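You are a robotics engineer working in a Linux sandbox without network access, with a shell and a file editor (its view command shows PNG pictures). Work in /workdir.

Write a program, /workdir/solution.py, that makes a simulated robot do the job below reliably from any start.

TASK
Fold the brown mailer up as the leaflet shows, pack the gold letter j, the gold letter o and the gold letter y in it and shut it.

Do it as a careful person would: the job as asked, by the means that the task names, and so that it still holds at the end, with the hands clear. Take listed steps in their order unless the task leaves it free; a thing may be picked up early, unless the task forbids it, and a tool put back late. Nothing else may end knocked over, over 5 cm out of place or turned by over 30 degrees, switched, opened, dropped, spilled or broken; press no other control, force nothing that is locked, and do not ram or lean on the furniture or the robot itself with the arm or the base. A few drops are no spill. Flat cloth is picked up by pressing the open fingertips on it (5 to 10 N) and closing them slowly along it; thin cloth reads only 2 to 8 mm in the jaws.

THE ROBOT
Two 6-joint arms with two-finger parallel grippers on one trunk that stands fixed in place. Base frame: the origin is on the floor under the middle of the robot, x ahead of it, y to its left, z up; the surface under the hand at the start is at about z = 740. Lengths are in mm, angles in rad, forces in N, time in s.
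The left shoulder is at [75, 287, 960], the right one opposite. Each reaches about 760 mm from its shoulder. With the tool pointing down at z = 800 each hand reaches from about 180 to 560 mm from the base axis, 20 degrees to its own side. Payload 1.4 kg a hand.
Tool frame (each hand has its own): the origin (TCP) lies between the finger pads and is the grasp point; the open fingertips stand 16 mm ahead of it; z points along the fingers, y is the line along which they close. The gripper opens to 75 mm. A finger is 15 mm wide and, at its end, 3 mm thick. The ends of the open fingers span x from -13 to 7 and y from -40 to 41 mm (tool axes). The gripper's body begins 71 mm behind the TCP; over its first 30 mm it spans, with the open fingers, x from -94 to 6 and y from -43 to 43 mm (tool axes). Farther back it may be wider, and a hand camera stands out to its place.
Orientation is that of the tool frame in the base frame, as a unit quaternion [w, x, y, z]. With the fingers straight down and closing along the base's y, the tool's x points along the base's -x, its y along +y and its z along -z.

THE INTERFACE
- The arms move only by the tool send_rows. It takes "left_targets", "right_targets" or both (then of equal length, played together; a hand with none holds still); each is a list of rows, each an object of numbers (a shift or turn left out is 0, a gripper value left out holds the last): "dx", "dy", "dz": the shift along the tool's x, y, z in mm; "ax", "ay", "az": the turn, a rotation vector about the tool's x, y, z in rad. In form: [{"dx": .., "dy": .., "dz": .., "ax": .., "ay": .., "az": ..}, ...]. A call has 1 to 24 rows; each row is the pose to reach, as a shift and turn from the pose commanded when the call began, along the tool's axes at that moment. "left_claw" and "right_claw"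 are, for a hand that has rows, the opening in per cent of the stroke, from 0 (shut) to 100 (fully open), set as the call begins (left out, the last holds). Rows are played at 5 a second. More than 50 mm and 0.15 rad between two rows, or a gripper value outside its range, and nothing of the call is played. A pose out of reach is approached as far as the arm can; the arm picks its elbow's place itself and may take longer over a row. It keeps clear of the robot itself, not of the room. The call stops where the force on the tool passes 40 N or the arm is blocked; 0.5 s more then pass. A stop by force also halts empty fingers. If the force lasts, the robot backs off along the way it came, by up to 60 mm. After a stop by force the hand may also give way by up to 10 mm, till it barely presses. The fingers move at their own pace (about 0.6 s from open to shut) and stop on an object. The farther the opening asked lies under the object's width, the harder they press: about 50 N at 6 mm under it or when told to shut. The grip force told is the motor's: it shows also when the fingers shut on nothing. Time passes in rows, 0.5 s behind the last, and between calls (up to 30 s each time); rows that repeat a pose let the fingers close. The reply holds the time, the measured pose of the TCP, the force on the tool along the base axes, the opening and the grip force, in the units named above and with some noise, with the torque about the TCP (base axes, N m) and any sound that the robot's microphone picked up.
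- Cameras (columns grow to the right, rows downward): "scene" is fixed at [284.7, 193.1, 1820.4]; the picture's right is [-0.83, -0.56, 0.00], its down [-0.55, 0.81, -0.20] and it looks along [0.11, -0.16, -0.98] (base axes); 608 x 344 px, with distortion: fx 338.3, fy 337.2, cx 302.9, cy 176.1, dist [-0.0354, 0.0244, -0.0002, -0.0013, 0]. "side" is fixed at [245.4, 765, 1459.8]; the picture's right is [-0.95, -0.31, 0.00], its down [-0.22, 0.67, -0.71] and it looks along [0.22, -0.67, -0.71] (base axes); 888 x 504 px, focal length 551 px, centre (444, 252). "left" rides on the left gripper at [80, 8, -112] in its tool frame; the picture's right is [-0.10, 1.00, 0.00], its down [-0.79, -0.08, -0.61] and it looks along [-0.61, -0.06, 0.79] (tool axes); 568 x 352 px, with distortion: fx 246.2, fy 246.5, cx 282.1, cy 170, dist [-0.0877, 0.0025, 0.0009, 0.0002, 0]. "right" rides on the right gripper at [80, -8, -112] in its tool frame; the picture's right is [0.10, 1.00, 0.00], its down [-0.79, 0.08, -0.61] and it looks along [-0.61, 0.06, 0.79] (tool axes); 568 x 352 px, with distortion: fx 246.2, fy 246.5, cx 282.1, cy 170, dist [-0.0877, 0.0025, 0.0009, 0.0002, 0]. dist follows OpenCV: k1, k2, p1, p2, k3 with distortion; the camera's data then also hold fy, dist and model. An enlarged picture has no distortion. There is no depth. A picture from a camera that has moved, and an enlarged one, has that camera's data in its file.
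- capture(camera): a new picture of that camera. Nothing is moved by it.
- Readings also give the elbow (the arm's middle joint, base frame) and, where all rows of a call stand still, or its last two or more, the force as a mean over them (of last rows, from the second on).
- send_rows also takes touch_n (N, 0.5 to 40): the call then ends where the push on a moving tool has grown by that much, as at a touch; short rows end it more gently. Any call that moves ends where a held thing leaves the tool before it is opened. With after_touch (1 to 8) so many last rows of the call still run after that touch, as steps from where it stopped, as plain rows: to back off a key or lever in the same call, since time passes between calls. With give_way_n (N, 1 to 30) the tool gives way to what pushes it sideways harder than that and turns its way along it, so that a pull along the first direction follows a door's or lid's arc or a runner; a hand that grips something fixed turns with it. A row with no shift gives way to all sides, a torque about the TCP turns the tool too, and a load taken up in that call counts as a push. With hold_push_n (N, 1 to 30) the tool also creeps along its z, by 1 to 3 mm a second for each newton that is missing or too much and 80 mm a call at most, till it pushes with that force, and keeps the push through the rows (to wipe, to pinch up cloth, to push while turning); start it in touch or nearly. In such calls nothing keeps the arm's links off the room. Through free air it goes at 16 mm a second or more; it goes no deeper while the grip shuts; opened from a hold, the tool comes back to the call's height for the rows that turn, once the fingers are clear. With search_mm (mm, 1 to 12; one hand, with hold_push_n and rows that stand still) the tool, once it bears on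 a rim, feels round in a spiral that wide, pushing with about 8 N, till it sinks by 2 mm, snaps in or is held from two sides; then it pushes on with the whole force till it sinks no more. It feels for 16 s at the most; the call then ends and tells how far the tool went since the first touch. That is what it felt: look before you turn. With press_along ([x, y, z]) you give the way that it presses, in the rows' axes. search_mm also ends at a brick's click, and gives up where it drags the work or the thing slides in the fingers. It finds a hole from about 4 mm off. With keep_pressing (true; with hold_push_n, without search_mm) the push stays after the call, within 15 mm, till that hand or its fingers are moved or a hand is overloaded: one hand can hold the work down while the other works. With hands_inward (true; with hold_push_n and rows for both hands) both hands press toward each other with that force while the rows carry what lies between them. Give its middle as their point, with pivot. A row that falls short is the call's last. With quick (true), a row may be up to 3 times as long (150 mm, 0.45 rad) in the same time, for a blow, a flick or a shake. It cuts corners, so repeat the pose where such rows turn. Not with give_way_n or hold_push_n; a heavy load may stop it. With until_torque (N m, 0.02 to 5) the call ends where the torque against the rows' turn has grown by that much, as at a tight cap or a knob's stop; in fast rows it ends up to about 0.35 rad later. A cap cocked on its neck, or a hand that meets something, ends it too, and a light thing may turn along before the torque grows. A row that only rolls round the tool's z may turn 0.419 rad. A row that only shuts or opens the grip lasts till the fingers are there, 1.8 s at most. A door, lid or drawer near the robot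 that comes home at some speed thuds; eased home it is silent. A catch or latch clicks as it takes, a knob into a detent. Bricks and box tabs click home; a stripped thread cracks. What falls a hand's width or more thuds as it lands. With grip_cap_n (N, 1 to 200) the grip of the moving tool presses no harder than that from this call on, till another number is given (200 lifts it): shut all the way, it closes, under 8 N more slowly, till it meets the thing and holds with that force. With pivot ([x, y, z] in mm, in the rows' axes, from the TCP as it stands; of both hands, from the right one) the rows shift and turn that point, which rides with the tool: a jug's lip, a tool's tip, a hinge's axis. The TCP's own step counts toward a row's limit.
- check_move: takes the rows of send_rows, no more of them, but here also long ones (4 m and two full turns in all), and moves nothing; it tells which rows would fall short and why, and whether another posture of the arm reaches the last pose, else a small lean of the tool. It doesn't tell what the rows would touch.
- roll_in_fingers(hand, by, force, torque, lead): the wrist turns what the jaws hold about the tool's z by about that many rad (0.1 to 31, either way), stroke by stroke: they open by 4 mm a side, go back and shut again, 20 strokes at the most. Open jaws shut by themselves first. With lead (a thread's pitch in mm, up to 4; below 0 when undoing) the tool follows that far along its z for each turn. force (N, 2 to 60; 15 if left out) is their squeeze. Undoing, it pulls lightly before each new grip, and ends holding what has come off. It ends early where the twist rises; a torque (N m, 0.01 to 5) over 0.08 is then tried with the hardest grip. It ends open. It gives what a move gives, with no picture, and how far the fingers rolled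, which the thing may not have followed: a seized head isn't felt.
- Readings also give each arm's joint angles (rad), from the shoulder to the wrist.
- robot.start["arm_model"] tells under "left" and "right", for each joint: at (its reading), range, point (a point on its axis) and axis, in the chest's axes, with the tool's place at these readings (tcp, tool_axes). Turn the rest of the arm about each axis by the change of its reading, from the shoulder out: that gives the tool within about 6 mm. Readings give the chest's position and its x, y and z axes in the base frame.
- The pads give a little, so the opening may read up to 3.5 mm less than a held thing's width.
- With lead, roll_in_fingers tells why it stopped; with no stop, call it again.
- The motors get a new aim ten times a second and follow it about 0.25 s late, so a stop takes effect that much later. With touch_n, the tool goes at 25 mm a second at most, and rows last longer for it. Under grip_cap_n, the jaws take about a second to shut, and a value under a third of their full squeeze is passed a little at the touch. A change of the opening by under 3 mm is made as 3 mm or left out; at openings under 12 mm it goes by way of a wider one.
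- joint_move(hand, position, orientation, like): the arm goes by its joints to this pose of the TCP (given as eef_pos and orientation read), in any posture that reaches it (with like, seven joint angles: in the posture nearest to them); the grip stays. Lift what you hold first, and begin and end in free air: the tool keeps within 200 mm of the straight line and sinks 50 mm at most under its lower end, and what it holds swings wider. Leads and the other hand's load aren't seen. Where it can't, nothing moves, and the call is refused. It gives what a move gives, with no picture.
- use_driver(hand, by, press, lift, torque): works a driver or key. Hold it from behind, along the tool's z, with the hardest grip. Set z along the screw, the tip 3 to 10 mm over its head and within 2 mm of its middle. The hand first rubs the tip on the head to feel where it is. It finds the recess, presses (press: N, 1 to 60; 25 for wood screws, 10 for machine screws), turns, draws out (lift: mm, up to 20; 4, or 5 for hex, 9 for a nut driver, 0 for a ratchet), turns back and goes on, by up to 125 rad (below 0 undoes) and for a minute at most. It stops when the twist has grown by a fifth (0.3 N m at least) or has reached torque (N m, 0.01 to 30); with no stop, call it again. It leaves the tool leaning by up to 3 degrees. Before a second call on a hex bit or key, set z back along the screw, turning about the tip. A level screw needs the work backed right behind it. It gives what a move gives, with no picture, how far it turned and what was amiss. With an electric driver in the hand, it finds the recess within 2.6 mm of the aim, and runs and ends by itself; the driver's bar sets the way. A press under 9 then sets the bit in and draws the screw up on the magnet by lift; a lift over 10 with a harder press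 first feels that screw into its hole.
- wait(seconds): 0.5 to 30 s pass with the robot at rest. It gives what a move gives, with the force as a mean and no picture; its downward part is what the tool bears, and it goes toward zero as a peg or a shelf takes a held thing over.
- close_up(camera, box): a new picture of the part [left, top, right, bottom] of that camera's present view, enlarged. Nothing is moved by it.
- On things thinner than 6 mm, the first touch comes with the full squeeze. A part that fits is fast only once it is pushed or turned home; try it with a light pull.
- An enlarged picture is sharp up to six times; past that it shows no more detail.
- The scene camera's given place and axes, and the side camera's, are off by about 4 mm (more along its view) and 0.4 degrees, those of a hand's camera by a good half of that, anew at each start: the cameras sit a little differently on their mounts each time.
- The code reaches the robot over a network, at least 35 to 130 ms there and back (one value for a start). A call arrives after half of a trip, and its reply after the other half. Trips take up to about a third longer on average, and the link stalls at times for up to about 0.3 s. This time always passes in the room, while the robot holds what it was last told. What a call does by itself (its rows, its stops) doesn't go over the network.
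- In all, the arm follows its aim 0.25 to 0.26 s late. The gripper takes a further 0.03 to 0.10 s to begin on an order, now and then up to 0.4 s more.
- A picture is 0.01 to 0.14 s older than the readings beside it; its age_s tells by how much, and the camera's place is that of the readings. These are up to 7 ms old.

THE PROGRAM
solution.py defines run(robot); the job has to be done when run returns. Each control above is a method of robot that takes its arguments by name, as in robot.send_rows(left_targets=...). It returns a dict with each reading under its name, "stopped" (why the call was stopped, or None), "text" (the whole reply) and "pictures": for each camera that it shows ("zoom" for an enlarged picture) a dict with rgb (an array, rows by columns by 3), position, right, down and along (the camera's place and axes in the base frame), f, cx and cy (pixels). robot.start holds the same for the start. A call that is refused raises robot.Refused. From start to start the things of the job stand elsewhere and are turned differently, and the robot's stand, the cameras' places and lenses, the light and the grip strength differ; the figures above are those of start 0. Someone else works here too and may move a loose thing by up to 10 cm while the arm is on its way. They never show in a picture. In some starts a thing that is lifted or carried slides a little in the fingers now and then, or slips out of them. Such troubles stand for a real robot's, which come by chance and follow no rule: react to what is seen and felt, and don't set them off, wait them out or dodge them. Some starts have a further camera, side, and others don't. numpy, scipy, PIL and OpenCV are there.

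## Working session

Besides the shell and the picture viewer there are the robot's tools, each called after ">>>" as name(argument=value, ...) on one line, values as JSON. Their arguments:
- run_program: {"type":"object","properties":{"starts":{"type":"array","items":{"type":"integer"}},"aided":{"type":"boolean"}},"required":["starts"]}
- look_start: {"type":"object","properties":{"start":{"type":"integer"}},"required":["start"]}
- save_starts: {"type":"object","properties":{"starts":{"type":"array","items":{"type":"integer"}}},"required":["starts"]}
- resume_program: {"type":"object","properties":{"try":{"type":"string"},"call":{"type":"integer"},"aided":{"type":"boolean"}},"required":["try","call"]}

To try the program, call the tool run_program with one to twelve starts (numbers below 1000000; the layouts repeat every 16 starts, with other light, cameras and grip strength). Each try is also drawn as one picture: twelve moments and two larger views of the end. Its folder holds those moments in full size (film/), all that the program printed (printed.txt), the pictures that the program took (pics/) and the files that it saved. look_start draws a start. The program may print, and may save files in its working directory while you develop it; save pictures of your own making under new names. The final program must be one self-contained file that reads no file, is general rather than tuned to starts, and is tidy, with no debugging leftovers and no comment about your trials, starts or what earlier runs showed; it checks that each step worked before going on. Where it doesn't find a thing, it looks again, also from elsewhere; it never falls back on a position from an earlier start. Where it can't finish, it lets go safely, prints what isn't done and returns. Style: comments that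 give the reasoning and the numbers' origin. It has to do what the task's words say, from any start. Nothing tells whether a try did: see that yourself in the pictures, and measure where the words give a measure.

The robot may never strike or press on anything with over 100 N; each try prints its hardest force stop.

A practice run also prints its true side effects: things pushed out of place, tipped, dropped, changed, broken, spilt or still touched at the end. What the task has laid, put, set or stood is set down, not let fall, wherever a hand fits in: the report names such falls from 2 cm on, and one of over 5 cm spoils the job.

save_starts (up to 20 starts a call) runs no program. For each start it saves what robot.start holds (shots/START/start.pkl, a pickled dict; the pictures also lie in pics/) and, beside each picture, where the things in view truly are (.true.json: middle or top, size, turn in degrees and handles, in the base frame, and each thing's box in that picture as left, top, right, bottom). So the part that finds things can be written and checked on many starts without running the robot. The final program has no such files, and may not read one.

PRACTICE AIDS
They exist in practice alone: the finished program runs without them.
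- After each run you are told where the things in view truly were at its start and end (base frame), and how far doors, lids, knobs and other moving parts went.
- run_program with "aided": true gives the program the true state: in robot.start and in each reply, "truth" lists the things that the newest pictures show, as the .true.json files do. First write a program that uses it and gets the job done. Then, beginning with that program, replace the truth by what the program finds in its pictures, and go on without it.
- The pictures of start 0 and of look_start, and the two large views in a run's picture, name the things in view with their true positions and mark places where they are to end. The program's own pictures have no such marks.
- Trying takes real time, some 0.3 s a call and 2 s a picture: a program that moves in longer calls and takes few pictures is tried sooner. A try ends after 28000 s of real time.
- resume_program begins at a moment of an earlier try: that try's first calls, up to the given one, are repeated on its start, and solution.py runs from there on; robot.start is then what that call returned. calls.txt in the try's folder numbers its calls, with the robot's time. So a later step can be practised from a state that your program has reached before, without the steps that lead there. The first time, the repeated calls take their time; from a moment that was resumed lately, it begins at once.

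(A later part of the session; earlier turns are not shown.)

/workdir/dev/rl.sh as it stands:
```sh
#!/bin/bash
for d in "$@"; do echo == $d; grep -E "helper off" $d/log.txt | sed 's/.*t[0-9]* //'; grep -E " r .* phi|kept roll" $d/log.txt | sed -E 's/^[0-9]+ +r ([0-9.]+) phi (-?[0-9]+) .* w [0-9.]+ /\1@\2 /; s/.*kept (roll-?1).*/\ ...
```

```bash
cd /workdir; for d in runs/060_* runs/069_*; do [ -f $d/log.txt ] && { echo -n "$(basename $d) "; grep -E "settling|both held" $d/log.txt | sed -E 's/^[0-9]+ +//; s/ t[0-9]+.*(F=?[0-9]+)/ \1/' | cut -c1-60 | tr '\n' ';'; grep "helper off" $d/log.txt | sed 's/.*t[0-9]* //' | cut -c1-90; }; done; cat dev/xlib.py | head -120
```

```text
060_start149 both held 8 r [ -2. -67.  69.] F [ 2. -0. 15.] w 61.9 box[40;B=87 F=89 Lid=-0
060_start159 both held 9 r [ -3. -63.  67.] F [ 1.  0. 15.] w 61.4 box[38;B=85 F=87 Lid=-0
060_start160 both held 12 r [ -4. -67.  65.] F [-2. -1. 14.] w 61.9 box[4;F=87 B=89 Lid=0
060_start161 both held 9 r [ -1. -67.  67.] F [-0.  0. 14.] w 61.8 box[38;B=89 F=89 Lid=-0
060_start162 both held 11 r [ -2. -69.  66.] F [ 3.  0. 14.] w 62.0 box[4;B=86 F=87 Lid=-0
060_start163 both held 11 r [ -4. -65.  65.] F [ 0.  1. 15.] w 61.4 box[3;F=88 B=89 Lid=-0
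060_start167 both held 10 r [ -4. -68.  67.] F [ 2.  0. 14.] w 61.9 box[3;F=88 B=88 Lid=-1
060_start168 both held 9 r [ -3. -68.  68.] F [ 0. -1. 13.] w 62.2 box[40;B=86 F=85 Lid=-0
060_start169 both held 10 r [ -3. -69.  67.] F [ 1.  0. 14.] w 62.1 box[4;B=87 F=87 Lid=-0
060_start171 both held 10 r [ -2. -67.  67.] F [ 2.  1. 14.] w 61.6 box[3;F=90 B=88 Lid=-0
060_start172 both held 11 r [ -4. -68.  66.] F [ 1. -0. 14.] w 61.6 box[3;F=88 B=88 Lid=-0
060_start173 both held 9 r [ -2. -68.  68.] F [-0. -0. 15.] w 62.4 box[40;F=89 B=88 Lid=-0
069_start200 settling 4.1 r [  1. -70.  69.] F [-6. -1. 15.] w 62.2 Rbe=8;settling 3.1 r [  0. -69.  69.] F [ 1. -0. 13.] w 61.9 Rbe=8;settling 2.7 r [ -0. -69.  69.] F [-1. -0. 14.] w 61.9 Rbe=8;both held 9 2.7 r [ -0. -69.  69.] F [-2.  0. 13.] w 62.2 bo;F=92 B=84 Lid=-0
069_start204 settling 3.7 r [ -5. -70.  67.] F [-6. -2. 14.] w 62.3 Rfe=8;settling 2.4 r [ -7. -69.  67.] F [ 6.  0. 13.] w 62.0 Rfe=8;settling 1.5 r [ -6. -69.  66.] F [ 2.  0. 14.] w 62.0 Rfe=8;both held 13 1.2 r [ -7. -70.  67.] F [ 0. -0. 13.] w 62.1 b;F=92 B=88 Lid=-0
069_start206 settling 4.7 r [ -1. -69.  68.] F [-2. -0. 14.] w 62.5 Rfe=8;settling 3.0 r [ -2. -68.  67.] F [ 3. -0. 14.] w 62.2 Rfe=8;settling 2.2 r [ -2. -69.  67.] F [ 3. -0. 14.] w 62.2 Rfe=8;both held 11 1.3 r [ -2. -69.  67.] F [ 3. -0. 14.] w 62.4 b;F=92 B=87 Lid=-0
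069_start208 settling 4.4 r [ -3. -68.  66.] F [-2. -2. 14.] w 61.5 Rfe=8;settling 2.9 r [ -4. -68.  66.] F [ 2. -0. 13.] w 61.0 Rfe=8;settling 1.7 r [ -4. -68.  66.] F [ 4.  1. 14.] w 61.2 Rfe=8;both held 12 0.6 r [ -4. -69.  65.] F [ 1. -1. 13.] w 61.2 b;F=92 B=88 Lid=0
069_start209 settling 4.8 r [  0. -68.  69.] F [-2. -1. 13.] w 62.2 Rfe=9;settling 3.5 r [ -0. -67.  69.] F [ 2.  0. 14.] w 62.1 Rfe=9;settling 2.2 r [ -0. -68.  68.] F [ 2.  1. 13.] w 62.1 Rfe=8;both held 9 1.3 r [ -0. -68.  68.] F [-2. -2. 14.] w 62.1 bo;F=92 B=87 Lid=-0
069_start211 settling 5.2 r [ -1. -69.  67.] F [-4. -1. 14.] w 61.6 Rfe=8;settling 3.5 r [ -4. -68.  66.] F [ 1.  0. 13.] w 61.6 Rfe=8;settling 2.2 r [ -3. -69.  66.] F [ 2. -1. 13.] w 61.6 Rfe=8;both held 12 1.2 r [ -3. -69.  65.] F [ 1.  0. 13.] w 61.6 b;F=92 B=88 Lid=0
069_start212 settling 4.5 r [ -0. -70.  69.] F [-4. -0. 15.] w 61.9 Rbe=8;settling 3.2 r [ -2. -68.  69.] F [ 5. -1. 14.] w 61.6 Rbe=8;settling 2.2 r [ -2. -69.  69.] F [ 2.  0. 14.] w 61.9 Rbe=8;both held 9 2.0 r [ -2. -69.  69.] F [ 1.  0. 14.] w 61.9 bo;F=92 B=86 Lid=0
069_start213 settling 4.6 r [ -0. -69.  69.] F [-4.  0. 14.] w 61.4 Rfe=8;settling 3.1 r [ -2. -69.  68.] F [ 2.  1. 13.] w 61.1 Rfe=8;settling 2.1 r [ -1. -70.  68.] F [ 2.  1. 12.] w 61.1 Rbe=8;both held 11 1.8 r [ -1. -71.  68.] F [ 0. -0. 12.] w 61.3 b;F=92 B=88 Lid=-0
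069_start214 settling 4.4 r [ -1. -68.  69.] F [-5. -2. 15.] w 61.6 Rfe=8;settling 3.0 r [ -3. -66.  68.] F [ 0. -0. 14.] w 61.2 Rfe=8;settling 2.4 r [ -3. -67.  69.] F [ 5. -1. 14.] w 61.2 Rbe=8;both held 9 1.6 r [ -3. -67.  68.] F [-1. -1. 14.] w 61.4 bo;F=92 B=86 Lid=-0
069_start215 settling 5.0 r [  1. -70.  71.] F [-1.  0. 14.] w 62.0 Rfe=8;settling 3.5 r [ -2. -70.  70.] F [ 3.  0. 14.] w 61.7 Rfe=8;settling 2.4 r [ -2. -70.  70.] F [ 2.  1. 12.] w 61.7 Rfe=8;both held 10 1.9 r [ -1. -70.  70.] F [ 2. -0. 14.] w 61.7 b;F=92 B=88 Lid=0
069_start216 settling 4.7 r [ -1. -68.  70.] F [ 0.  0. 13.] w 62.1 Rfe=8;settling 3.3 r [ -3. -67.  69.] F [ 1.  1. 13.] w 61.7 Rfe=8;settling 2.2 r [ -3. -68.  69.] F [ 3.  1. 12.] w 61.7 Rfe=8;both held 9 1.8 r [ -3. -69.  69.] F [-2.  0. 12.] w 61.9 bo;F=91 B=86 Lid=-0
069_start220 settling 4.9 r [  0. -69.  69.] F [-3. -0. 14.] w 61.6 Rfe=8;settling 3.5 r [ -1. -68.  69.] F [ 3.  1. 16.] w 61.5 Rfe=8;settling 2.7 r [ -2. -68.  68.] F [ 1. -1. 13.] w 61.5 Rfe=8;both held 9 1.9 r [ -1. -69.  68.] F [ 3. -1. 15.] w 61.5 bo;F=92 B=88 Lid=-0
from k9_job import *  # DEV
import pickle, time, os, sys, traceback
np.set_printoptions(precision=1,suppress=True,linewidth=200)
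NAME={'front wall':'front','back wall':'back','lid':'lid','tuck flap':'tuck','front ear':'front ear','back ear':'back ear','outer wall':'outer','wall top':'rim','inner wall':'inner','lid wing':'wing'}
CODE={'front':'F','back':'B','lid':'Lid','tuck':'Tk','front ear':'fe','back ear':'be','outer':'o','rim':'t','inner':'i','wing':'w'}
def code(n): return CODE[n] if isinstance(n,str) else ('L' if n[1]>0 else 'R')+CODE[n[0]]
def tang(truth):
    A={}
    for t in truth or []:
        if 'now' in t:
            n=t['name'].replace('brown mailer ','')
            A[(NAME[n.split(' ',1)[1]],1 if n[0]=='l' else -1) if n.startswith(('left ','right ')) else NAME[n]]=t['now']
    return A
def tbox(truth):
    for t in truth or []:
        if t['name']=='brown mailer': return station(*t['centre'][:2],t['yaw']+90),t['tilt']
    return None,None
def tletters(truth): return {t['name'][-1]:pose(np.array(t['centre'])-[0,0,8],rz(t['yaw']*DEG)) for t in truth or [] if 'gold letter' in t['name']}
def diff(a,b): return untwist(inv(a)@b)[[0,1,5]]*[1,1,57.3]
def xyh(b): return np.r_[b[:2,3],heading_of(b)].round()
def extra(r):
    known=('time_s','left_eef','left_ori','left_wrist','left_ft','left_wid','left_grasp','left_joint a','left_elbow','right_eef','right_ori','right_wrist','right_ft','right_wid','right_grasp','right_joint a','right_elbow','chest','left joints allow','right joints allow','left_mean','right_mean')
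    return ' | '.join(l for l in r['text'].split('\n') if l and not l.startswith(known))
def start_variant(robot): return round(robot.start['left_eef_pos'][0]*10)%2
KEEP=('box','angles','locked','scene_error','ear_place','G','calls')
class DevJob(Job):
    def __init__(W,robot,saved=None):
        W.calls=0; W.last='left'; W.dry=getattr(robot,'dry',0) is True; W.truth=None; W.G=None; W.stage=''; W.quiet=('grip','hold','scooped','free','pinch'); W.out=open('log.txt','w',buffering=1); W.time=0
        start=saved['start'] if saved else robot.start
        class Count:
            def __getattr__(s,n):
                if n=='start': return start
                f=getattr(robot,n)
                if not callable(f) or n=='Refused': return f
                def g(**k):
                    W.calls+=1; r=f(**k); W.time=r.get('time_s',W.time)
                    for h in('left','right'):
                        if h+'_targets' in k: W.last=h
                    if 'heard' in r or r['stopped'] or 'out of reach' in r['text'] or 'leant' in r['text']: W.log(' *',re.sub(r'stops so far[^|]*','',extra(r))[:200],[f.name for f in traceback.extract_stack()][-6:-3] if r['stopped'] or 'leant' in r['text'] else '')
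                    if r.get('truth'): W.truth=r['truth']
                    return r
                return g
        super().__init__(Count()); W.note=W.devnote; W.hands.reply=robot.start
        if saved:
            W.__dict__.update(saved['job']); W.packed={n:Letter(*a) for n,a in saved['packed'].items()}
            for a in(W.left,W.right): a.__dict__.update(saved['arms'][a.hand])
        if W.dry: robot.work=W; globals()['expect']=lambda *a: None
        if W.dry and os.environ.get('CARD'): W.bearing=lambda arm,tool,*a,**k: tool
    def log(W,*a): print(W.calls,*a,file=W.out)
    def keep(W,name):
        pickle.dump(dict(start={k:v for k,v in W.robot.start.items()},job={k:getattr(W,k) for k in KEEP},packed={n:(l.name,l.line,l.place) for n,l in W.packed.items()},
            arms={a.hand:{**a.__dict__,'sightings':[]} for a in(W.left,W.right)}),open('%s_%d.pkl'%(name,W.calls),'wb'))
        W.log('== kept',name,'t=%.0f'%W.time,W.tstate(W.truth))
    def tstate(W,truth,names=None):
        b,tilt=tbox(truth); A=tang(truth)
        return ('box%s t%.0f '%(xyh(b if W.G is None else W.G@b),tilt) if b is not None and (names is None or 'box' in names) else '')+' '.join('%s=%.0f'%(code(n),a) for n,a in A.items() if (abs(a)>3 if names is None else n in names))
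    def devnote(W,tag,*names,arm=None,fit=None,found=None,**k):
        if tag=='travel':
            if k['room']<0 or k['tried']>25: W.log(' travel tight',{a:round(float(b)) for a,b in k.items()}); W.dry and print(W.stage,'travel tight',k,file=sys.stderr)
        elif tag=='look':
            b=tbox(W.truth)[0]
            if b is not None and W.G is None: W.G=W.box@inv(b); W.log('frame',diff(b,W.box))
            e=diff(W.G@b,W.box) if b is not None else np.zeros(3); m=diff(k['before'],W.box)
            if np.abs(e).max()>2 or np.abs(m).max()>3 or fit.share<.85: W.log(' look moved',m,'err',e,'share %.2f'%fit.share,fit.points)
        elif tag=='survey':
            A=tang(W.truth); W.log('survey',xyh(W.box),' '.join('%s=%.0f/%.0f'%(code(n),W.angles[n],A.get(n,np.nan)) for n in names))
        elif tag=='sighting': W.log('sighting',arm.hand,'%.2f'%fit.share,fit.points,untwist(inv(W.box)@fit.box)*[1,1,1,57,57,57])
        elif found is not None:
            T=tletters(W.truth); G=np.eye(4) if W.G is None else W.G
            W.log(tag,' '.join('%s %.2f %s e%s'%(n,l.score,xyh(inv(W.box)@l.place) if tag=='inside' else xyh(l.place),(xyh(l.place)-xyh(G@T[l.name])) if l.name in T else '?') for n,l in found.items()),
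                  {n:apply(inv(W.box)@G,p[:3,3]).round().tolist() for n,p in T.items()} if tag=='inside' else '')
        elif tag=='tips':
            a=W.left; T=W.where(a); W.tips=getattr(W,'tips',[])+['%.1f/%.1f v%.0f w%.0f F%.0f,%.0f;'%(*[apply(T,[6,s*names[0][1]*a.width/2,16])[2] for s in(1,-1)],apply(T,[6,names[0][1]*a.width/2,16])[1]*names[0][1]-(SIDE_END if names[0][0]=='inner' else EAR_END),a.width,*((W.box[:3,:3].T@a.force)[1:]*[names[0][1],1]))]
            if len(W.tips)==3: W.log('tips',*W.tips); W.tips=[]
        elif tag.startswith('seat'):
            a=getattr(W.hands,W.last); T=W.where(a); A=tang(W.hands.reply.get('truth')); s=names[0]
            W.log(tag,a.hand[0],apply(T,[0,0,16]).round(),'bank %.0f'%(s*np.degrees(np.arctan2(T[1,2],-T[2,2]))),'F',(W.box[:3,:3].T@a.force).round(),'w',a.width,'%.1f %.1f %.1f'%tuple(A.get((n,s),np.nan) for n in('outer','rim','inner')),'t%.0f'%(tbox(W.hands.reply.get('truth'))[1] or 0))
        elif tag not in W.quiet:
            a=arm or getattr(W.hands,W.last)
            W.log(tag,a.hand[0],apply(W.where(a),[0,0,16]).round(),'F',(W.box[:3,:3].T@a.force).round(),'w',a.width,W.tstate(W.hands.reply.get('truth'),names))
    def record(W,photo,kind):
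        if W.dry: return photo
        p=dict(photo.picture); p['rgb']=cv2.imencode('.png',p['rgb'])[1]
        pickle.dump(dict(kind=kind,call=W.calls,stage=W.stage,pic=p,camera=photo.camera,clear=cv2.imencode('.png',photo.clear)[1],truth=W.truth,G=W.G,box=W.box,angles=dict(W.angles),locked=set(W.locked)),open('shot%03d.pkl'%W.calls,'wb'))
        return photo
    def scene_photo(W,points=None): return W.record(super().scene_photo(points),'scene' if points is None else 'zoom')
    def hand_photo(W,arm): return W.record(super().hand_photo(arm),arm.hand)
    def retreat(W):
        W.log('!! retreat',repr(sys.exc_info()[1]),[f.name for f in traceback.extract_tb(sys.exc_info()[2])][1:5],W.tstate(W.truth)); super().retreat()
class DryJob(DevJob):
    def look(W,*n): return 0
    def survey(W,*n): W.park(W.right,W.left)
    def locate(W):
        import lay; W.box=tbox(lay.things(int(os.environ.get('START',10))).values())[0]
        for a in(W.right,W.left): W.hands.jump(a,parking_place(a))
        for a in(W.left,W.right):
            V=W.calibration_views(a); print(a.hand,len(V),np.ptp([inverse(a.side,t)[0] for t in V],axis=0).round(1))
            for t in V: W.travel(a,inv(W.box)@t)
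            W.park(a)
    def find_letters(W,names):
        import lay; W.park(W.left,W.right); return {n:Letter(n,LETTERS[n],p) for n,p in tletters(lay.things(int(os.environ.get('START',10))).values()).items() if n in names}
    def see_letter(W,arm,l): l.score=1; return l
    def seen_angles(W,*a): return dict.fromkeys(super().seen_angles(*a),90)
    def look_inside(W): super().look_inside(); return {}
    def hand_photo(W,arm):
        p=W.robot.start['pictures'][arm.hand]; ph=Photo(p,arm.tool@arm.mount,W.casts[arm.hand]); ph.hide(finger_parts(arm.tool,arm.width)); return ph
def dev_run(robot,path=None,first=0,last=9,cls=DevJob):
    W=(DryJob if getattr(robot,'dry',0) is True else cls)(robot,path and pickle.load(open(path,'rb')))
    try:
        if not path: W.locate(); W.keep('cal')
        for what,action,check in W.steps()[1:][first:last]:
            W.stage=action.__name__; W.attempt(what,action,check); W.keep(W.stage)
    except (Unfinished,Setback,robot.Refused) as e:
        with contextlib.suppress(Setback,robot.Refused): W.retreat()
        print('STOPPED',W.calls,W.stage,repr(e)); W.log('STOPPED',repr(e))
    else: print('DONE',W.calls,W.time); W.log('DONE')
    return W
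```

```bash
cd /workdir; ls runs/060_start149 | head -20 | tr '\n' ' '; ls dev/old dev/old/061; for f in $(ls runs/060*/solution.py runs/060*.py 2>/dev/null | head -1) dev/old/061/k8_fold.py; do echo "=== $f"; sed -n '/def prop_walls/,/def wall_grip/p' $f | grep -v "# DEV" | tail -n +17; done; for d in runs/061_*; do echo -n "$(basename $d): "; cat $d/printed.txt | cut -c1-150 | tr '\n' '|' | cut -c1-400; echo; done
```

```text
build_left_wall_357.pkl build_right_wall_407.pkl cal_54.pkl calls.txt close_lid_599.pkl crease_flaps_231.pkl film film.png fold_tuck_567.pkl fold_wings_550.pkl log.txt pack_letters_497.pkl pics printed.txt roll-1_375.pkl roll1_318.pkl shot003.pkl shot004.pkl shot006.pkl shot009.pkl dev/old:
055
056
057
058
059
060
061
061pre
077
k1_geom.py
k2_model.py
k3_vision.py
k4_arm.py
k4_arm_054.py
k5_letters.py
k6_049.py
k6_work.py
k6_work_054.py
k7_049.py
k7_job.py
k7_job_047.py
k7_look_054.py
k8_049.py
k8_fold_054.py
k9_049.py
k9_job_054.py
xlib.py

dev/old/061:
k1_geom.py
k2_model.py
k3_vision.py
k4_arm.py
k5_letters.py
k6_work.py
k7_look.py
k8_fold.py
k9_job.py
solution.py
=== runs/060_start149/solution.py
        self.travel(holder, up(finger(angle, 10, 0), 45), jaws=62)
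        self.go(holder, [up(finger(angle, 10, 0), 10), finger(angle, 10, 4), finger(90, 10, 12)], 50, rest=1)
        self.let_go(helper, 50)
        self.go(holder, finger(92, 10, 12), 40, rest=1)
        self.angles["front"] = 90
        check_hold(10)
        self.raise_wall("back", 85, 89)      # past 90 degrees, the lid's wing stands in the side flap's way
        self.go(holder, shifted(finger(92, 0, 18), -2 * U), 30, rest=1)
        for _ in range(3):
            for _ in range(2):      # the hand settles on both ears alike when it is commanded from where it has got to
                here = self.where(holder)
                self.go(holder, self.bearing(holder, here, 20, apply(here, edge) - 3 * U), 30, rest=1)
            self.let_go(helper, 100)
            self.go(helper, shifted(self.where(helper), [0, 150, 15]), 150)
            check_hold(0)
            self.look("back", "front")
            lower = min(("front", "back"), key=self.angles.get)
            if self.angles[lower] > 78:      # else the ear would stand higher than the rim that is to cover it
                return
            self.raise_wall(lower, 85, 89)
        raise Setback("the walls do not stay up")

    def wall_grip(self, side):
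=== dev/old/061/k8_fold.py
            expect(gap(self.where(holder), finger(90, tilt, 0), 0) < 18, "a wall has slipped from under the finger")

        self.raise_wall("front", 85, 92)
        angle = self.angles["front"]
        self.travel(holder, up(finger(angle, 10, 0), 45), jaws=62)
        self.go(holder, [up(finger(angle, 10, 0), 10), finger(angle, 10, 4), finger(90, 10, 12)], 50, rest=1)
        self.let_go(helper, 50)
        self.go(holder, finger(92, 10, 12), 40, rest=1)
        self.angles["front"] = 90
        check_hold(10)
        self.raise_wall("back", 85, 89)      # past 90 degrees, the lid's wing stands in the side flap's way
        self.go(holder, shifted(finger(92, 0, 18), -2 * U), 30, rest=1)
        for _ in range(3):
            for _ in range(2):      # the hand settles on both ears alike when it is commanded from where it has got to
                here = self.where(holder)
                self.go(holder, self.bearing(holder, here, 20, apply(here, edge) - 3 * U), 30, rest=1)
            self.let_go(helper, 100)
            self.go(helper, shifted(self.where(helper), [0, 150, 15]), 150)
            check_hold(0)
            self.look("back", "front")
            lower = min(("front", "back"), key=self.angles.get)
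            if self.angles[lower] > 78:      # else the ear would stand higher than the rim that is to cover it
                return
            self.raise_wall(lower, 85, 89)
        raise Setback("the walls do not stay up")

    def wall_grip(self, side):
061_start200: Setback in raising front and back and locking the left wall: a wall has slipped from under the finger.|Setback in packing the letters: the mailer does not look as it should.|Stopped: the mailer cannot be made out.  Not done: packing the letters; folding the lid's wings in; folding the tuck flap; shutting the lid.|

061_start201: The mailer is folded up, holds the three letters and is shut.|

061_start202: The mailer is folded up, holds the three letters and is shut.|

061_start203: The mailer is folded up, holds the three letters and is shut.|

061_start204: Setback in raising front and back and locking the left wall: a wall has slipped from under the finger.|Setback in locking the right wall: the mailer has been moved.|Setback in packing the letters: the fingers missed the card.|Setback in packing the letters: the right arm cannot get there: it found no way there; nothing moved.|Setback in packing the letters: the fingers missed the card.|Setback in 

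061_start205: The mailer is folded up, holds the three letters and is shut.|

061_start206: Setback in raising front and back and locking the left wall: the left hand is blocked.|Setback in raising front and back and locking the left wall: the mailer has been moved.|Setback in raising front and back and locking the left wall: the flap does not come up.|Setback in raising front and back and locking the left wall: the flap does not come up.|Setback in raising front and back and locking the

061_start207: The mailer is folded up, holds the three letters and is shut.|

061_start208: Setback in packing the letters: the letter o is not in the fingers.|The mailer is folded up, holds the three letters and is shut.|

061_start209: Setback in packing the letters: the right arm cannot get there: it found no way there; nothing moved.|The mailer is folded up, holds the three letters and is shut.|

061_start210: The mailer is folded up, holds the three letters and is shut.|

061_start213: Setback in packing the letters: the letter o is not in the fingers.|The mailer is folded up, holds the three letters and is shut.|
```

```bash
cd /workdir; for d in runs/060_* runs/069_*; do dev/rl.sh $d | head -4 | cut -c1-420 | grep -v "^$" | head -3; done 2>/dev/null | head -80
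```

```text
== runs/060_start149
B=87 F=89 Lid=-0
24.4@-5 Lt=0 Li=19 Lo=85;28.7@21 Lt=5 Li=24 Lo=90;27.7@45 Lt=16 Li=38 Lo=90;31.1@72 Lt=43 Li=40 Lo=90;32.9@100 Lt=76 Lo=90 Li=40;34.4@127 Lt=98 Lo=89 Li=44;37.0@136 Lt=98 Lo=89 Li=51;roll1
== runs/060_start159
B=85 F=87 Lid=-0
24.2@-3 Lt=1 Li=19 Lo=87;29.5@22 Lt=6 Li=26 Lo=90;32.3@49 Lt=17 Li=43 Lo=90;33.3@75 Lt=44 Li=44 Lo=90;34.6@104 Lt=75 Lo=89 Li=43;34.8@132 Lt=92 Lo=89 Li=53;36.9@138 Lt=92 Lo=89 Li=58;roll1
== runs/060_start160
F=87 B=89 Lid=0
24.4@-1 Lt=0 Li=19 Lo=85;30.9@29 Lt=6 Li=27 Lo=90;30.0@53 Lt=18 Li=42 Lo=90;31.6@79 Lt=51 Li=42 Lo=90;33.7@107 Lt=82 Lo=90 Li=41;35.5@130 Lt=98 Lo=89 Li=49;37.4@136 Lt=98 Lo=89 Li=55;roll1
== runs/060_start161
B=89 F=89 Lid=-0
23.6@-2 Lt=-0 Li=19 Lo=86;28.0@21 Lt=6 Li=22 Lo=90;19.9@43 Lt=13 Li=29 Lo=90;20.8@63 Lt=38 Lo=90 Li=33;34.3@85 Lt=67 Lo=90 Li=32;35.7@112 Lt=96 Lo=88 Li=35;37.9@130 Lt=98 Lo=89 Li=52;roll1
== runs/060_start162
B=86 F=87 Lid=-0
25.5@-3 Lt=0 Li=19 Lo=85;31.3@23 Lt=5 Li=24 Lo=90;30.5@47 Lt=16 Li=39 Lo=90;30.5@73 Lt=42 Li=43 Lo=90;34.1@102 Lt=75 Lo=90 Li=42;35.1@130 Lt=96 Lo=89 Li=48;37.4@138 Lt=96 Lo=89 Li=57;roll1
== runs/060_start163
F=88 B=89 Lid=-0
23.9@-0 Lt=0 Li=19 Lo=86;27.7@26 Lt=8 Li=27 Lo=90;25.9@51 Lt=20 Li=38 Lo=90;28.4@76 Lt=48 Li=40 Lo=90;31.9@106 Lt=82 Lo=90 Li=39;33.7@128 Lt=98 Lo=89 Li=45;36.4@136 Lt=98 Lo=89 Li=51;roll1
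== runs/060_start167
F=88 B=88 Lid=-1
24.3@-6 Lt=0 Li=18 Lo=87;29.4@20 Lt=6 Li=25 Lo=90;31.8@45 Lt=17 Li=41 Lo=90;33.5@71 Lt=38 Li=44 Lo=90;35.3@102 Lt=72 Li=43 Lo=90;35.9@132 Lt=98 Lo=89 Li=44;38.2@138 Lt=98 Lo=89 Li=50;roll1
== runs/060_start168
B=86 F=85 Lid=-0
23.8@-1 Lt=0 Li=18 Lo=87;27.3@22 Lt=8 Li=26 Lo=90;22.9@48 Lt=17 Li=36 Lo=91;24.3@72 Lt=52 Lo=91 Li=36;29.7@98 Lt=82 Lo=90 Li=34;32.2@121 Lt=97 Lo=90 Li=42;34.6@134 Lt=98 Lo=90 Li=53;roll1
== runs/060_start169
B=87 F=87 Lid=-0
24.8@-2 Lt=0 Li=19 Lo=85;30.1@26 Lt=5 Li=24 Lo=90;29.6@51 Lt=17 Li=39 Lo=90;32.1@78 Lt=48 Li=42 Lo=90;33.8@106 Lt=84 Lo=90 Li=40;35.5@129 Lt=98 Lo=89 Li=48;37.9@137 Lt=98 Lo=89 Li=56;roll1
== runs/060_start171
F=90 B=88 Lid=-0
24.5@-0 Lt=2 Li=20 Lo=86;29.5@27 Lt=6 Li=28 Lo=90;30.4@53 Lt=20 Li=43 Lo=90;30.5@79 Lt=48 Li=44 Lo=90;33.1@107 Lt=78 Lo=90 Li=42;33.8@133 Lt=98 Lo=89 Li=46;roll1
== runs/060_start172
F=88 B=88 Lid=-0
24.4@-6 Lt=-0 Li=19 Lo=86;26.5@14 Lt=5 Li=20 Lo=90;20.4@25 Lt=13 Li=27 Lo=90;18.4@45 Lt=14 Li=28 Lo=90;21.6@61 Lt=38 Li=31 Lo=90;35.7@83 Lt=64 Li=34 Lo=90;38.7@109 Lt=90 Lo=90 Li=36;39.3@128 Lt=99 Lo=90 Li=48;roll1
== runs/060_start173
F=89 B=88 Lid=-0
24.8@0 Lt=0 Li=19 Lo=87;29.3@28 Lt=9 Li=30 Lo=90;32.8@55 Lt=23 Li=43 Lo=90;33.6@82 Lt=54 Li=44 Lo=90;34.3@112 Lt=86 Lo=89 Li=42;35.7@135 Lt=98 Lo=89 Li=52;roll1
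== runs/069_start200
F=92 B=84 Lid=-0
26.8@-14 Lt=0 Li=19 Lo=82;30.4@14 Lt=1 Li=19 Lo=90;31.5@39 Lt=14 Li=37 Lo=90;30.3@64 Lt=35 Li=41 Lo=90;32.2@90 Lt=66 Lo=90 Li=42;34.5@123 Lt=86 Lo=88 Li=54;37.2@136 Lt=94 Lo=89 Li=58;roll1
== runs/069_start204
F=92 B=88 Lid=-0
27.0@-16 Lt=0 Li=19 Lo=82;30.1@11 Lt=1 Li=19 Lo=89;34.2@36 Lt=11 Li=35 Lo=90;33.3@59 Lt=28 Li=43 Lo=90;34.8@86 Lt=56 Li=43 Lo=90;35.9@115 Lt=66 Lo=90 Li=63;37.8@143 Lo=88 Lt=70 Li=86;roll1
== runs/069_start206
F=92 B=87 Lid=-0
25.6@-17 Lt=0 Li=19 Lo=83;26.9@7 Lt=1 Li=19 Lo=89;28.2@29 Lt=12 Li=34 Lo=90;34.2@56 Lt=25 Li=43 Lo=90;34.8@81 Lt=52 Li=44 Lo=90;37.1@109 Lt=67 Lo=90 Li=57;37.2@137 Lo=90 Lt=71 Li=81;roll1
== runs/069_start208
F=92 B=88 Lid=0
27.8@-16 Lt=0 Li=19 Lo=81;30.4@13 Lt=1 Li=19 Lo=89;33.5@37 Lt=11 Li=35 Lo=90;32.1@61 Lt=29 Li=43 Lo=90;32.8@88 Lt=61 Li=43 Lo=90;35.0@115 Lt=67 Lo=90 Li=67;38.3@141 Lo=89 Lt=72 Li=85;roll1
== runs/069_start209
F=92 B=87 Lid=-0
25.6@-17 Lt=0 Li=19 Lo=83;27.3@9 Lt=1 Li=19 Lo=90;32.9@36 Lt=12 Li=37 Lo=90;36.6@63 Lt=31 Li=44 Lo=90;34.3@88 Lt=54 Li=48 Lo=90;33.6@118 Lt=66 Lo=90 Li=67;34.7@142 Lo=88 Lt=70 Li=84;roll1
== runs/069_start211
F=92 B=88 Lid=0
25.9@-16 Lt=1 Li=19 Lo=82;29.0@12 Lt=1 Li=19 Lo=89;34.7@39 Lt=11 Li=37 Lo=90;33.4@65 Lt=31 Li=44 Lo=90;33.2@94 Lt=62 Li=44 Lo=90;34.0@121 Lt=66 Lo=90 Li=70;35.5@140 Lt=71 Lo=88 Li=81;roll1
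== runs/069_start212
F=92 B=86 Lid=0
27.2@-20 Lt=0 Li=19 Lo=82;28.3@4 Lt=1 Li=19 Lo=88;32.5@30 Lt=10 Li=33 Lo=90;34.8@56 Lt=25 Li=43 Lo=90;33.5@82 Lt=51 Li=44 Lo=90;34.0@109 Lt=66 Lo=90 Li=59;36.8@140 Lo=88 Lt=72 Li=83;roll1
== runs/069_start213
F=92 B=88 Lid=-0
25.9@-17 Lt=0 Li=18 Lo=82;27.7@9 Lt=1 Li=18 Lo=89;28.9@30 Lt=13 Li=34 Lo=90;33.2@60 Lt=27 Li=40 Lo=90;33.2@83 Lt=54 Li=41 Lo=90;36.8@107 Lt=67 Lo=90 Li=56;37.7@136 Lt=71 Lo=88 Li=82;roll1
== runs/069_start214
F=92 B=86 Lid=-0
27.1@-18 Lt=0 Li=19 Lo=84;29.4@7 Lt=1 Li=19 Lo=90;31.5@33 Lt=13 Li=39 Lo=90;34.0@62 Lt=30 Li=44 Lo=90;33.1@88 Lt=56 Li=45 Lo=90;33.4@117 Lt=66 Lo=90 Li=64;34.9@140 Lt=69 Lo=90 Li=83;roll1
== runs/069_start215
F=92 B=88 Lid=0
26.6@-16 Lt=0 Li=19 Lo=82;28.4@11 Lt=1 Li=19 Lo=89;31.3@36 Lt=12 Li=35 Lo=90;31.6@63 Lt=31 Li=41 Lo=90;31.5@89 Lt=60 Li=41 Lo=90;34.5@112 Lt=67 Lo=90 Li=61;36.5@140 Lt=71 Lo=88 Li=83;roll1
== runs/069_start216
F=91 B=86 Lid=-0
26.6@-15 Lt=0 Li=19 Lo=83;29.2@14 Lt=2 Li=20 Lo=90;31.4@38 Lt=14 Li=39 Lo=90;36.8@64 Lt=34 Li=43 Lo=90;34.2@91 Lt=62 Li=45 Lo=90;34.5@121 Lt=67 Lo=90 Li=71;36.1@140 Lo=88 Lt=70 Li=84;roll1
== runs/069_start220
F=92 B=88 Lid=-0
26.5@-19 Lt=0 Li=19 Lo=83;29.1@6 Lt=1 Li=19 Lo=89;33.5@34 Lt=11 Li=35 Lo=90;34.5@61 Lt=28 Li=44 Lo=90;33.3@84 Lt=51 Li=45 Lo=90;34.9@112 Lt=66 Lo=90 Li=60;35.7@141 Lt=70 Lo=88 Li=84;roll1
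```

```bash
cd /workdir; for f in runs/060_start149/solution.py runs/070_start204/solution.py; do echo "=== $f"; sed -n '/def roll_flap/,/def palm/p' $f | grep -v "# DEV" | tail -n 22; done; for d in runs/07[0-6]_start204; do dev/rl.sh $d | cut -c1-330; done
```

```text
=== runs/060_start149/solution.py

        path = plan(self.choose(arm, (16, 8, 2), plan, 0.1))
        self.approach(arm, path[0], jaws=6)
        self.go(arm, path[1:], 80)
        expect(gap(self.where(arm), path[-1], 0) < 20, "the flap does not come up")
        self.angles.update(dict(zip(flap(side), (90, 45, 45))))
        self.go(arm, [on_flap((90, 1, 21), -6, 44, 26)] * 3 + [on_flap((88, 0, 20), 22, 44, 24)], 50, jaws=44, rest=1)
        slack, angle = np.zeros(3), 0
        for _ in range(16):
            tip = (apply(self.where(arm), [0, -side * 23.5, FINGERTIP]) - top) * [0, -side, 1]
            radius, reached = np.linalg.norm(tip), np.degrees(np.arctan2(tip[1], tip[2]))
            if angle > 132:
                return
            angle = np.clip(reached + np.interp(radius, (16, 22), (6, 25)), 5, 138)
            turn = rx(side * angle * DEG)
            spot = top + turn @ [0, 0, np.clip(radius + 2.5, 25, 26 + angle / 10)]
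            bank = np.interp(angle, (24, 57, 97, 138), (24, 20, 20, 14))
            newtons = np.interp(angle, (5, 24, 57, 97, 138), (1, 3, 6, 6, 4))
            slack = self.follow(arm, [(finger(spot, 44, bank), newtons * turn @ [0, -side, 0.45], spot, None)], slack=slack)
        raise Setback("the flap does not roll over")

    def palm(self, arm, side, height, bank=0, newtons=0):
=== runs/070_start204/solution.py
        # The jaws open to 44 mm, so that the roll ends with one finger on either side of the double wall.  The
        # fingertip slides up over the creases with the wall some degrees off the ears, where it presses only lightly.
        self.go(arm, [on_flap((87, 1, 21), -6, 44, 26)] * 3 + [on_flap((84, 0, 20), 23, 44, 24)], 50, jaws=44, rest=1)
        slack, angle = np.zeros(3), 0
        for _ in range(24):
            tip = (apply(self.where(arm), [0, -side * 23.5, FINGERTIP]) - top) * [0, -side, 1]
            radius, reached = np.linalg.norm(tip), np.degrees(np.arctan2(tip[1], tip[2]))
            if angle > 132:      # from the vertical: the inner wall now hangs between the fingers
                return
            if radius < 19:      # too near the creases: ease off, so that the fingertip can slide outward again
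                slack = slack * [1, 0, 1]
            stride = np.interp(reached, (10, 30), (16, 25))      # short while the radius can still settle without load
            angle = np.clip(reached + np.interp(radius, (17, 24), (-15, stride)), -15, 138)
            turn = rx(side * angle * DEG)
            spot = top + turn @ [0, 0, np.clip(radius + 2.5, 26 + side, 27 + side + angle / 11)]
            bank = np.interp(angle, (24, 57, 97, 138), (24, 20, 20, 14))
            newtons = np.interp(angle, (5, 24, 57, 97, 138), (1, 3, 6, 6, 4))
            force = newtons * turn @ [0, -side, 0.45]      # the outward part makes up for the finger's friction
            slack = self.follow(arm, [(finger(spot, 44, bank), force, spot, None)], slack=slack)
        raise Setback("the flap does not roll over")

    def palm(self, arm, side, height, bank=0, newtons=0):
== runs/070_start204
F=88 B=86 Lid=-0
26.1@-17 Lt=0 Li=19 Lo=83;27.3@-4 Lt=1 Li=19 Lo=86;31.7@16 Lt=3 Li=22 Lo=90;34.8@36 Lt=12 Li=37 Lo=90;34.7@61 Lt=29 Li=43 Lo=90;34.0@91 Lt=60 Li=44 Lo=90;32.6@121 Lt=89 Lo=88 Li=44;33.8@137 Lt=95 Lo=89 Li=53;roll1
25.0@-23 Ri=18 Rt=1 Ro=80;24.9@-8 Ri=18 Rt=1 Ro=83;31.5@14 Ri=20 Rt=2 Ro=88;35.5@35 Rt=8 Ri=30 Ro=90;35.8@63 Rt=24 Ri=45 Ro=90;34.5@90 Rt=48 Ri=54 Ro=90;29.6@124 Rt=80 Ro=87 Ri=56;32.3@142 Rt=87 Ro=88 Ri=62;roll-1
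2
== runs/074_start204
F=88 B=86 Lid=0
27.8@-14 Lt=0 Li=19 Lo=83;29.6@11 Lt=1 Li=19 Lo=90;32.3@36 Lt=12 Li=37 Lo=90;39.5@63 Lt=29 Li=44 Lo=90;38.1@90 Lt=55 Li=47 Lo=90;38.9@115 Lt=56 Li=73 Lo=90;41.1@130 Lt=52 Lo=89 Li=91;roll1
4
== runs/075_start204
F=88 B=86 Lid=0
27.1@-16 Lt=0 Li=19 Lo=83;29.2@9 Lt=1 Li=19 Lo=90;30.4@32 Lt=12 Li=36 Lo=90;40.2@60 Lt=27 Li=43 Lo=90;36.7@85 Lt=44 Li=53 Lo=90;33.3@121 Lt=80 Lo=87 Li=52;35.0@138 Lt=85 Lo=88 Li=64;roll1
25.3@-23 Ri=18 Rt=1 Ro=80;25.6@2 Ri=19 Rt=2 Ro=86;32.9@32 Rt=7 Ri=28 Ro=90;34.4@58 Rt=20 Ri=44 Ro=90;33.8@84 Rt=48 Ri=46 Ro=90;32.9@121 Rt=89 Ro=88 Ri=46;32.7@138 Rt=98 Ro=89 Ri=50;roll-1
1
```

```bash
cd /workdir; for f in runs/069_start204/solution.py runs/074_start204/solution.py runs/075_start204/solution.py; do echo "=== $f"; sed -n '/def roll_flap/,/def palm/p' $f | grep -v "# DEV" | tail -n 19 | head -17 | cut -c9-; done; ls runs | tail -40 | tr '\n' ' '; for d in runs/07[0-6]_start2{00,08,11,20}; do [ -d $d ] && dev/rl.sh $d | cut -c1-330; done
```

```text
=== runs/069_start204/solution.py
self.go(arm, [on_flap((87, 1, 21), -6, 44, 26)] * 3 + [on_flap((84, 0, 20), 23, 44, 24)], 50, jaws=44, rest=1)
slack, angle = np.zeros(3), 0
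for _ in range(24):
    tip = (apply(self.where(arm), [0, -side * 23.5, FINGERTIP]) - top) * [0, -side, 1]
    radius, reached = np.linalg.norm(tip), np.degrees(np.arctan2(tip[1], tip[2]))
    if angle > 132:      # from the vertical: the inner wall now hangs between the fingers
        return
    if radius < 19:      # too near the creases: ease off, so that the fingertip can slide outward again
        slack = slack * [1, 0, 1]
    angle = np.clip(reached + np.interp(radius, (17, 24), (-15, 25)), -15, 138)
    turn = rx(side * angle * DEG)
    spot = top + turn @ [0, 0, np.clip(radius + 2.5, 27, 28 + angle / 12)]
    bank = np.interp(angle, (24, 57, 97, 138), (24, 20, 20, 14))
    newtons = np.interp(angle, (5, 24, 57, 97, 138), (1, 3, 6, 6, 4))
    force = newtons * turn @ [0, -side, 0.45]      # the outward part makes up for the finger's friction
    slack = self.follow(arm, [(finger(spot, 44, bank), force, spot, None)], slack=slack)
raise Setback("the flap does not roll over")
=== runs/074_start204/solution.py
for _ in range(24):
    tip = (apply(self.where(arm), [0, -side * 23.5, FINGERTIP]) - top) * [0, -side, 1]
    radius, reached = np.linalg.norm(tip), np.degrees(np.arctan2(tip[1], tip[2]))
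    if angle > 132:      # from the vertical: the inner wall now hangs between the fingers
        return
    angle = np.clip(reached + np.interp(radius, (17, 24), (-15, 25)), -15, 138)
    turn = rx(side * angle * DEG)
    if radius < 19:      # too near the creases: ease off, so that the fingertip can slide outward again
        slack = slack * [1, 0, 1]
    elif radius > 22:      # far enough out: to make up for more would overshoot, and then drag inward
        slack = slack - turn[:, 2] * (slack @ turn[:, 2])
    spot = top + turn @ [0, 0, np.clip(radius + 2.5, 26 + side, 27 + side + angle / 11)]
    bank = np.interp(angle, (24, 57, 97, 138), (24, 20, 20, 14))
    newtons = np.interp(angle, (5, 24, 57, 97, 138), (1, 3, 6, 6, 4))
    force = newtons * turn @ [0, -side, np.interp(angle, (24, 57), (0.25, 0.45))]      # partly outward
    slack = self.follow(arm, [(finger(spot, 44, bank), force, spot, None)], slack=slack)
raise Setback("the flap does not roll over")
=== runs/075_start204/solution.py
for _ in range(24):
    tip = (apply(self.where(arm), [0, -side * 23.5, FINGERTIP]) - top) * [0, -side, 1]
    radius, reached = np.linalg.norm(tip), np.degrees(np.arctan2(tip[1], tip[2]))
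    if angle > 132:      # from the vertical: the inner wall now hangs between the fingers
        return
    angle = np.clip(reached + np.interp(radius, (17, 24), (-15, 25)), -15, 138)
    turn = rx(side * angle * DEG)
    if radius < 19:      # too near the creases: ease off, so that the fingertip can slide outward again
        slack = slack * [1, 0, 1]
    elif radius > 22:      # far enough out: an outward correction would overshoot when the joints reverse
        slack = slack - turn[:, 2] * max(slack @ turn[:, 2], 0)
    spot = top + turn @ [0, 0, np.clip(radius + 2.5, 26 + side, 27 + side + angle / 11)]
    bank = np.interp(angle, (24, 57, 97, 138), (24, 20, 20, 14))
    newtons = np.interp(angle, (5, 24, 57, 97, 138), (1, 3, 6, 6, 4))
    force = newtons * turn @ [0, -side, np.interp(angle, (24, 57), (0.25, 0.45))]      # partly outward
    slack = self.follow(arm, [(finger(spot, 44, bank), force, spot, None)], slack=slack)
raise Setback("the flap does not roll over")
061_start210 061_start213 062_start200 063_start200 064_start200 065_start206 066_start206 067_start206 068_start206 069_start200 069_start204 069_start206 069_start208 069_start209 069_start211 069_start212 069_start213 069_start214 069_start215 069_start216 069_start220 070_start204 071_start211 072_start211 073_start211 074_start204 075_start204 076_start211 077_start221 077_start222 077_start223 077_start224 077_start225 077_start226 077_start227 077_start228 077_start229 077_start230 077_start231 077_start232 == runs/071_start211
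23.7@-24 Ri=19 Rt=1 Ro=80;24.0@-10 Ri=19 Rt=1 Ro=83;27.5@6 Ri=20 Rt=2 Ro=86;38.0@30 Ri=26 Rt=5 Ro=90;38.8@59 Rt=17 Ri=46 Ro=90;34.9@86 Rt=20 Ri=78 Ro=90;29.4@121 Rt=18 Ri=115 Ro=86;32.0@150 Rt=16 Ro=90 Ri=137;roll-1
3
== runs/072_start211
23.1@-23 Ri=19 Rt=1 Ro=80;22.8@-13 Rt=1 Ri=19 Ro=82;24.2@-3 Ri=19 Rt=1 Ro=84;33.1@18 Ri=21 Rt=2 Ro=88;34.8@42 Rt=9 Ri=34 Ro=90;35.5@65 Rt=24 Ri=46 Ro=90;33.2@94 Rt=34 Ri=75 Ro=90;32.1@131 Rt=28 Ro=87 Ri=113;34.9@150 Ro=89 Rt=28 Ri=126;roll-1
0
== runs/073_start211
22.9@-23 Ri=19 Rt=1 Ro=80;22.4@-5 Rt=1 Ri=19 Ro=84;26.7@15 Ri=20 Rt=2 Ro=88;31.9@44 Rt=11 Ri=35 Ro=90;34.7@70 Rt=32 Ri=44 Ro=91;37.3@101 Rt=69 Ri=43 Ro=90;37.0@129 Rt=93 Ro=89 Ri=45;37.6@136 Rt=94 Ro=89 Ri=51;roll-1
0
== runs/076_start211
22.6@-24 Ri=19 Rt=1 Ro=80;22.4@-8 Rt=1 Ri=19 Ro=83;26.0@7 Ri=19 Rt=1 Ro=86;32.0@38 Rt=8 Ri=30 Ro=90;34.1@67 Rt=26 Ri=45 Ro=91;33.7@98 Rt=65 Ro=91 Ri=45;31.3@127 Rt=94 Ro=89 Ri=46;30.9@133 Rt=95 Ro=89 Ri=48;roll-1
0
```

```bash
cd /workdir; for d in runs/060_* runs/069_* runs/07[045]_start204; do echo -n "$(basename $d) n=$(sed -n '1,/kept build_left/p' $d/log.txt | grep -c 'seat b0 N12') "; grep -E "kept (roll1|build_left_wall)" $d/log.txt | sed -E 's/.*(box\[[^]]*\]).*/& @\1/' | python3 -c "
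import sys,re
for l in sys.stdin: print(l.split('@')[1].strip(), re.findall(r'R[fb]e=-?\d+|Ro=-?\d+|Ri=-?\d+',l),end=' -> ')
print()"; done
```

```text
060_start149 n=2 box[400. 182.  23.] ['Rbe=94', 'Rfe=92', 'Ro=18'] -> box[410. 169.  20.] [] -> 
060_start159 n=1 box[388. 190.  22.] ['Rbe=98', 'Rfe=92', 'Ro=18'] -> box[399. 178.  20.] [] -> 
060_start160 n=1 box[405. 188.  21.] ['Rfe=93', 'Rbe=95', 'Ro=17'] -> box[430. 184.  21.] [] -> 
060_start161 n=1 box[387. 191.  23.] ['Rbe=87', 'Rfe=92', 'Ro=20'] -> box[397. 191.  20.] [] -> 
060_start162 n=1 box[402. 185.  26.] ['Rbe=94', 'Rfe=91', 'Ro=18'] -> box[410. 179.  23.] [] -> 
060_start163 n=1 box[399. 191.  22.] ['Rfe=90', 'Rbe=92', 'Ro=18'] -> box[411. 184.  18.] [] -> 
060_start167 n=1 box[392. 188.  18.] ['Rfe=91', 'Rbe=93', 'Ro=18'] -> box[401. 182.  15.] [] -> 
060_start168 n=1 box[406. 190.  25.] ['Rbe=99', 'Rfe=95', 'Ro=17'] -> box[417. 180.  21.] [] -> 
060_start169 n=2 box[403. 178.  23.] ['Rbe=92', 'Rfe=93', 'Ro=18'] -> box[411. 170.  21.] [] -> 
060_start171 n=1 box[391. 186.  20.] ['Rfe=91', 'Rbe=93', 'Ro=18'] -> box[402. 181.  19.] [] -> 
060_start172 n=1 box[392. 185.  20.] ['Rfe=95', 'Rbe=91', 'Ro=19'] -> box[403. 177.  17.] [] -> 
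060_start173 n=2 box[402. 192.  22.] ['Rfe=92', 'Rbe=93', 'Ro=18'] -> box[412. 188.  21.] [] -> 
069_start200 n=1 box[405. 193.  28.] ['Rbe=90', 'Rfe=93', 'Ro=18'] -> box[416. 186.  25.] [] -> 
069_start204 n=4 box[396. 189.  22.] ['Rfe=91', 'Rbe=90', 'Ro=19'] -> 
069_start206 n=2 box[389. 200.  21.] ['Rfe=90', 'Rbe=82', 'Ro=19'] -> box[397. 189.  20.] [] -> 
069_start208 n=3 box[394. 189.  20.] ['Rfe=90', 'Rbe=90', 'Ro=18'] -> box[398. 185.  20.] [] -> 
069_start209 n=3 box[406. 202.  22.] ['Rfe=92', 'Rbe=84', 'Ro=19'] -> box[415. 193.  21.] [] -> 
069_start211 n=3 box[410. 195.  18.] ['Rfe=88', 'Rbe=90', 'Ro=18'] -> box[412. 186.  16.] [] -> 
069_start212 n=1 box[391. 192.  23.] ['Rfe=90', 'Rbe=90', 'Ro=18'] -> box[402. 185.  21.] [] -> 
069_start213 n=1 box[389. 188.  22.] ['Rfe=89', 'Rbe=88', 'Ro=19'] -> box[399. 182.  19.] [] -> 
069_start214 n=2 box[394. 187.  23.] ['Rfe=89', 'Rbe=89', 'Ro=18'] -> box[401. 178.  22.] [] -> 
069_start215 n=2 box[399. 187.  19.] ['Rfe=88', 'Rbe=89', 'Ro=18'] -> box[403. 181.  18.] [] -> 
069_start216 n=1 box[406. 196.  25.] ['Rfe=88', 'Rbe=90', 'Ro=18'] -> box[418. 187.  21.] [] -> 
069_start220 n=4 box[395. 190.  23.] ['Rfe=89', 'Rbe=88', 'Ro=18'] -> 
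070_start204 n=1 box[395. 191.  23.] ['Rfe=90', 'Rbe=90', 'Ro=19'] -> box[410. 180.  21.] [] -> 
074_start204 n=4 box[397. 189.  22.] ['Rfe=90', 'Rbe=90', 'Ro=18'] -> 
075_start204 n=1 box[396. 189.  22.] ['Rfe=89', 'Rbe=89', 'Ro=19'] -> box[410. 179.  19.] [] -> 
```

```bash
cd /workdir; cat runs/077_start228/printed.txt | cut -c1-200; ls runs/077_start228/pics | tr '\n' ' ' | cut -c1-2500; cat dev/pm.py
```

```text
Setback in locking the right wall: the wall is not between the fingers.
Setback in locking the right wall: the wall is not between the fingers.
Setback in locking the right wall: the hand does not get over the wall.
Setback in locking the right wall: the hand does not get over the wall.
Setback in locking the right wall: the hand does not get over the wall.
Stopped: locking the right wall did not work in five attempts.  Not done: locking the right wall; packing the letters; folding the lid's wings in; folding the tuck flap; shutting the lid.
000_left.json 000_left.png 000_right.json 000_right.png 000_scene.json 000_scene.png 000_side.json 000_side.png 003_scene.json 003_scene.png 004_zoom.json 004_zoom.png 006_left.json 006_left.png 010_left.json 010_left.png 014_left.json 014_left.png 018_left.json 018_left.png 022_left.json 022_left.png 026_left.json 026_left.png 029_left.json 029_left.png 033_left.json 033_left.png 035_zoom.json 035_zoom.png 038_right.json 038_right.png 042_right.json 042_right.png 046_right.json 046_right.png 050_right.json 050_right.png 054_right.json 054_right.png 057_right.json 057_right.png 061_right.json 061_right.png 064_right.json 064_right.png 068_zoom.json 068_zoom.png 071_zoom.json 071_zoom.png 075_zoom.json 075_zoom.png 090_zoom.json 090_zoom.png 100_zoom.json 100_zoom.png 103_zoom.json 103_zoom.png 110_zoom.json 110_zoom.png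 113_zoom.json 113_zoom.png 128_zoom.json 128_zoom.png 144_zoom.json 144_zoom.png 158_zoom.json 158_zoom.png 172_zoom.json 172_zoom.png 187_zoom.json 187_zoom.png 205_zoom.json 205_zoom.png 209_zoom.json 209_zoom.png 218_zoom.json 218_zoom.png 224_zoom.json 224_zoom.png 230_zoom.json 230_zoom.png 239_zoom.json 239_zoom.png 242_zoom.json 242_zoom.png 249_zoom.json 249_zoom.png 254_zoom.json 254_zoom.png 257_zoom.json 257_zoom.png 267_zoom.json 267_zoom.png 272_zoom.json 272_zoom.png 279_zoom.json 279_zoom.png 283_zoom.json 283_zoom.png 289_zoom.json 289_zoom.png 292_zoom.json 292_zoom.png 296_zoom.json 296_zoom.png 303_zoom.json 303_zoom.png 307_zoom.json 307_zoom.png 313_zoom.json 313_zoom.png 317_zoom.json 317_zoom.png 324_zoom.json 324_zoom.png 328_zoom.json 328_zoom.png 339_zoom.json 339_zoom.png 343_zoom.json 343_zoom.png 349_zoom.json 349_zoom.png 353_zoom.json 353_zoom.png 363_zoom.json 363_zoom.png 365_zoom.json 365_zoom.png 444_zoom.json 444_zoom.png 447_zoom.json 447_zoom.png 451_zoom.json 451_zoom.png 454_zoom.json 454_zoom.png 490_zoom.json 490_zoom.png 493_zoom.json 493_zoom.png 496_zoom.json 496_zoom.png 500_zoom.json 500_zoom.png 525_zoom.json 525_zoom.png 526_scene.json 526_scene.png 527_zoom.json 527_zoom.png 530_zoom.json 530_zoom.png 533_zoom.json 533_zoom.png 537_zoom.json 537_zoom.png 557_zoom.json 557_zoom.png 560_zoom.json 560_zoom.png 563_zoom.json 563_zoom.png 566_zoom.json 566_zoom.png 587_zoom.json 587_zoom.png 590_zoom.json 590_zoom.png 593_zoom.json 593_zoom.png 596_zoom.json 596_zoom.png 616_zoom.json 616_zoom.png 
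"""pm.py RUN from to cols height [kinds]: montage of a run's pictures by number"""
import sys, glob, os
from PIL import Image, ImageDraw
run, a, b, cols, h = sys.argv[1], int(sys.argv[2]), int(sys.argv[3]), int(sys.argv[4]), int(sys.argv[5])
kinds = sys.argv[6].split(",") if len(sys.argv) > 6 else None
fs = [f for f in sorted(glob.glob(f"/workdir/runs/{run}/pics/*.png")) if os.path.basename(f)[:3].isdigit() and a <= int(os.path.basename(f)[:3]) <= b and (not kinds or any(k in os.path.basename(f) for k in kinds))]
w = int(h * 1.3)
rows = (len(fs) + cols - 1) // cols
M = Image.new("RGB", (cols * w, rows * h))
for i, f in enumerate(fs):
    im = Image.open(f).convert("RGB"); im.thumbnail((w, h))
    ImageDraw.Draw(im).text((2, 2), os.path.basename(f)[:-4], fill=(255, 0, 0))
    M.paste(im, (i % cols * w, i // cols * h))
M.save("/workdir/dev/m.png"); print(len(fs), M.size)
```

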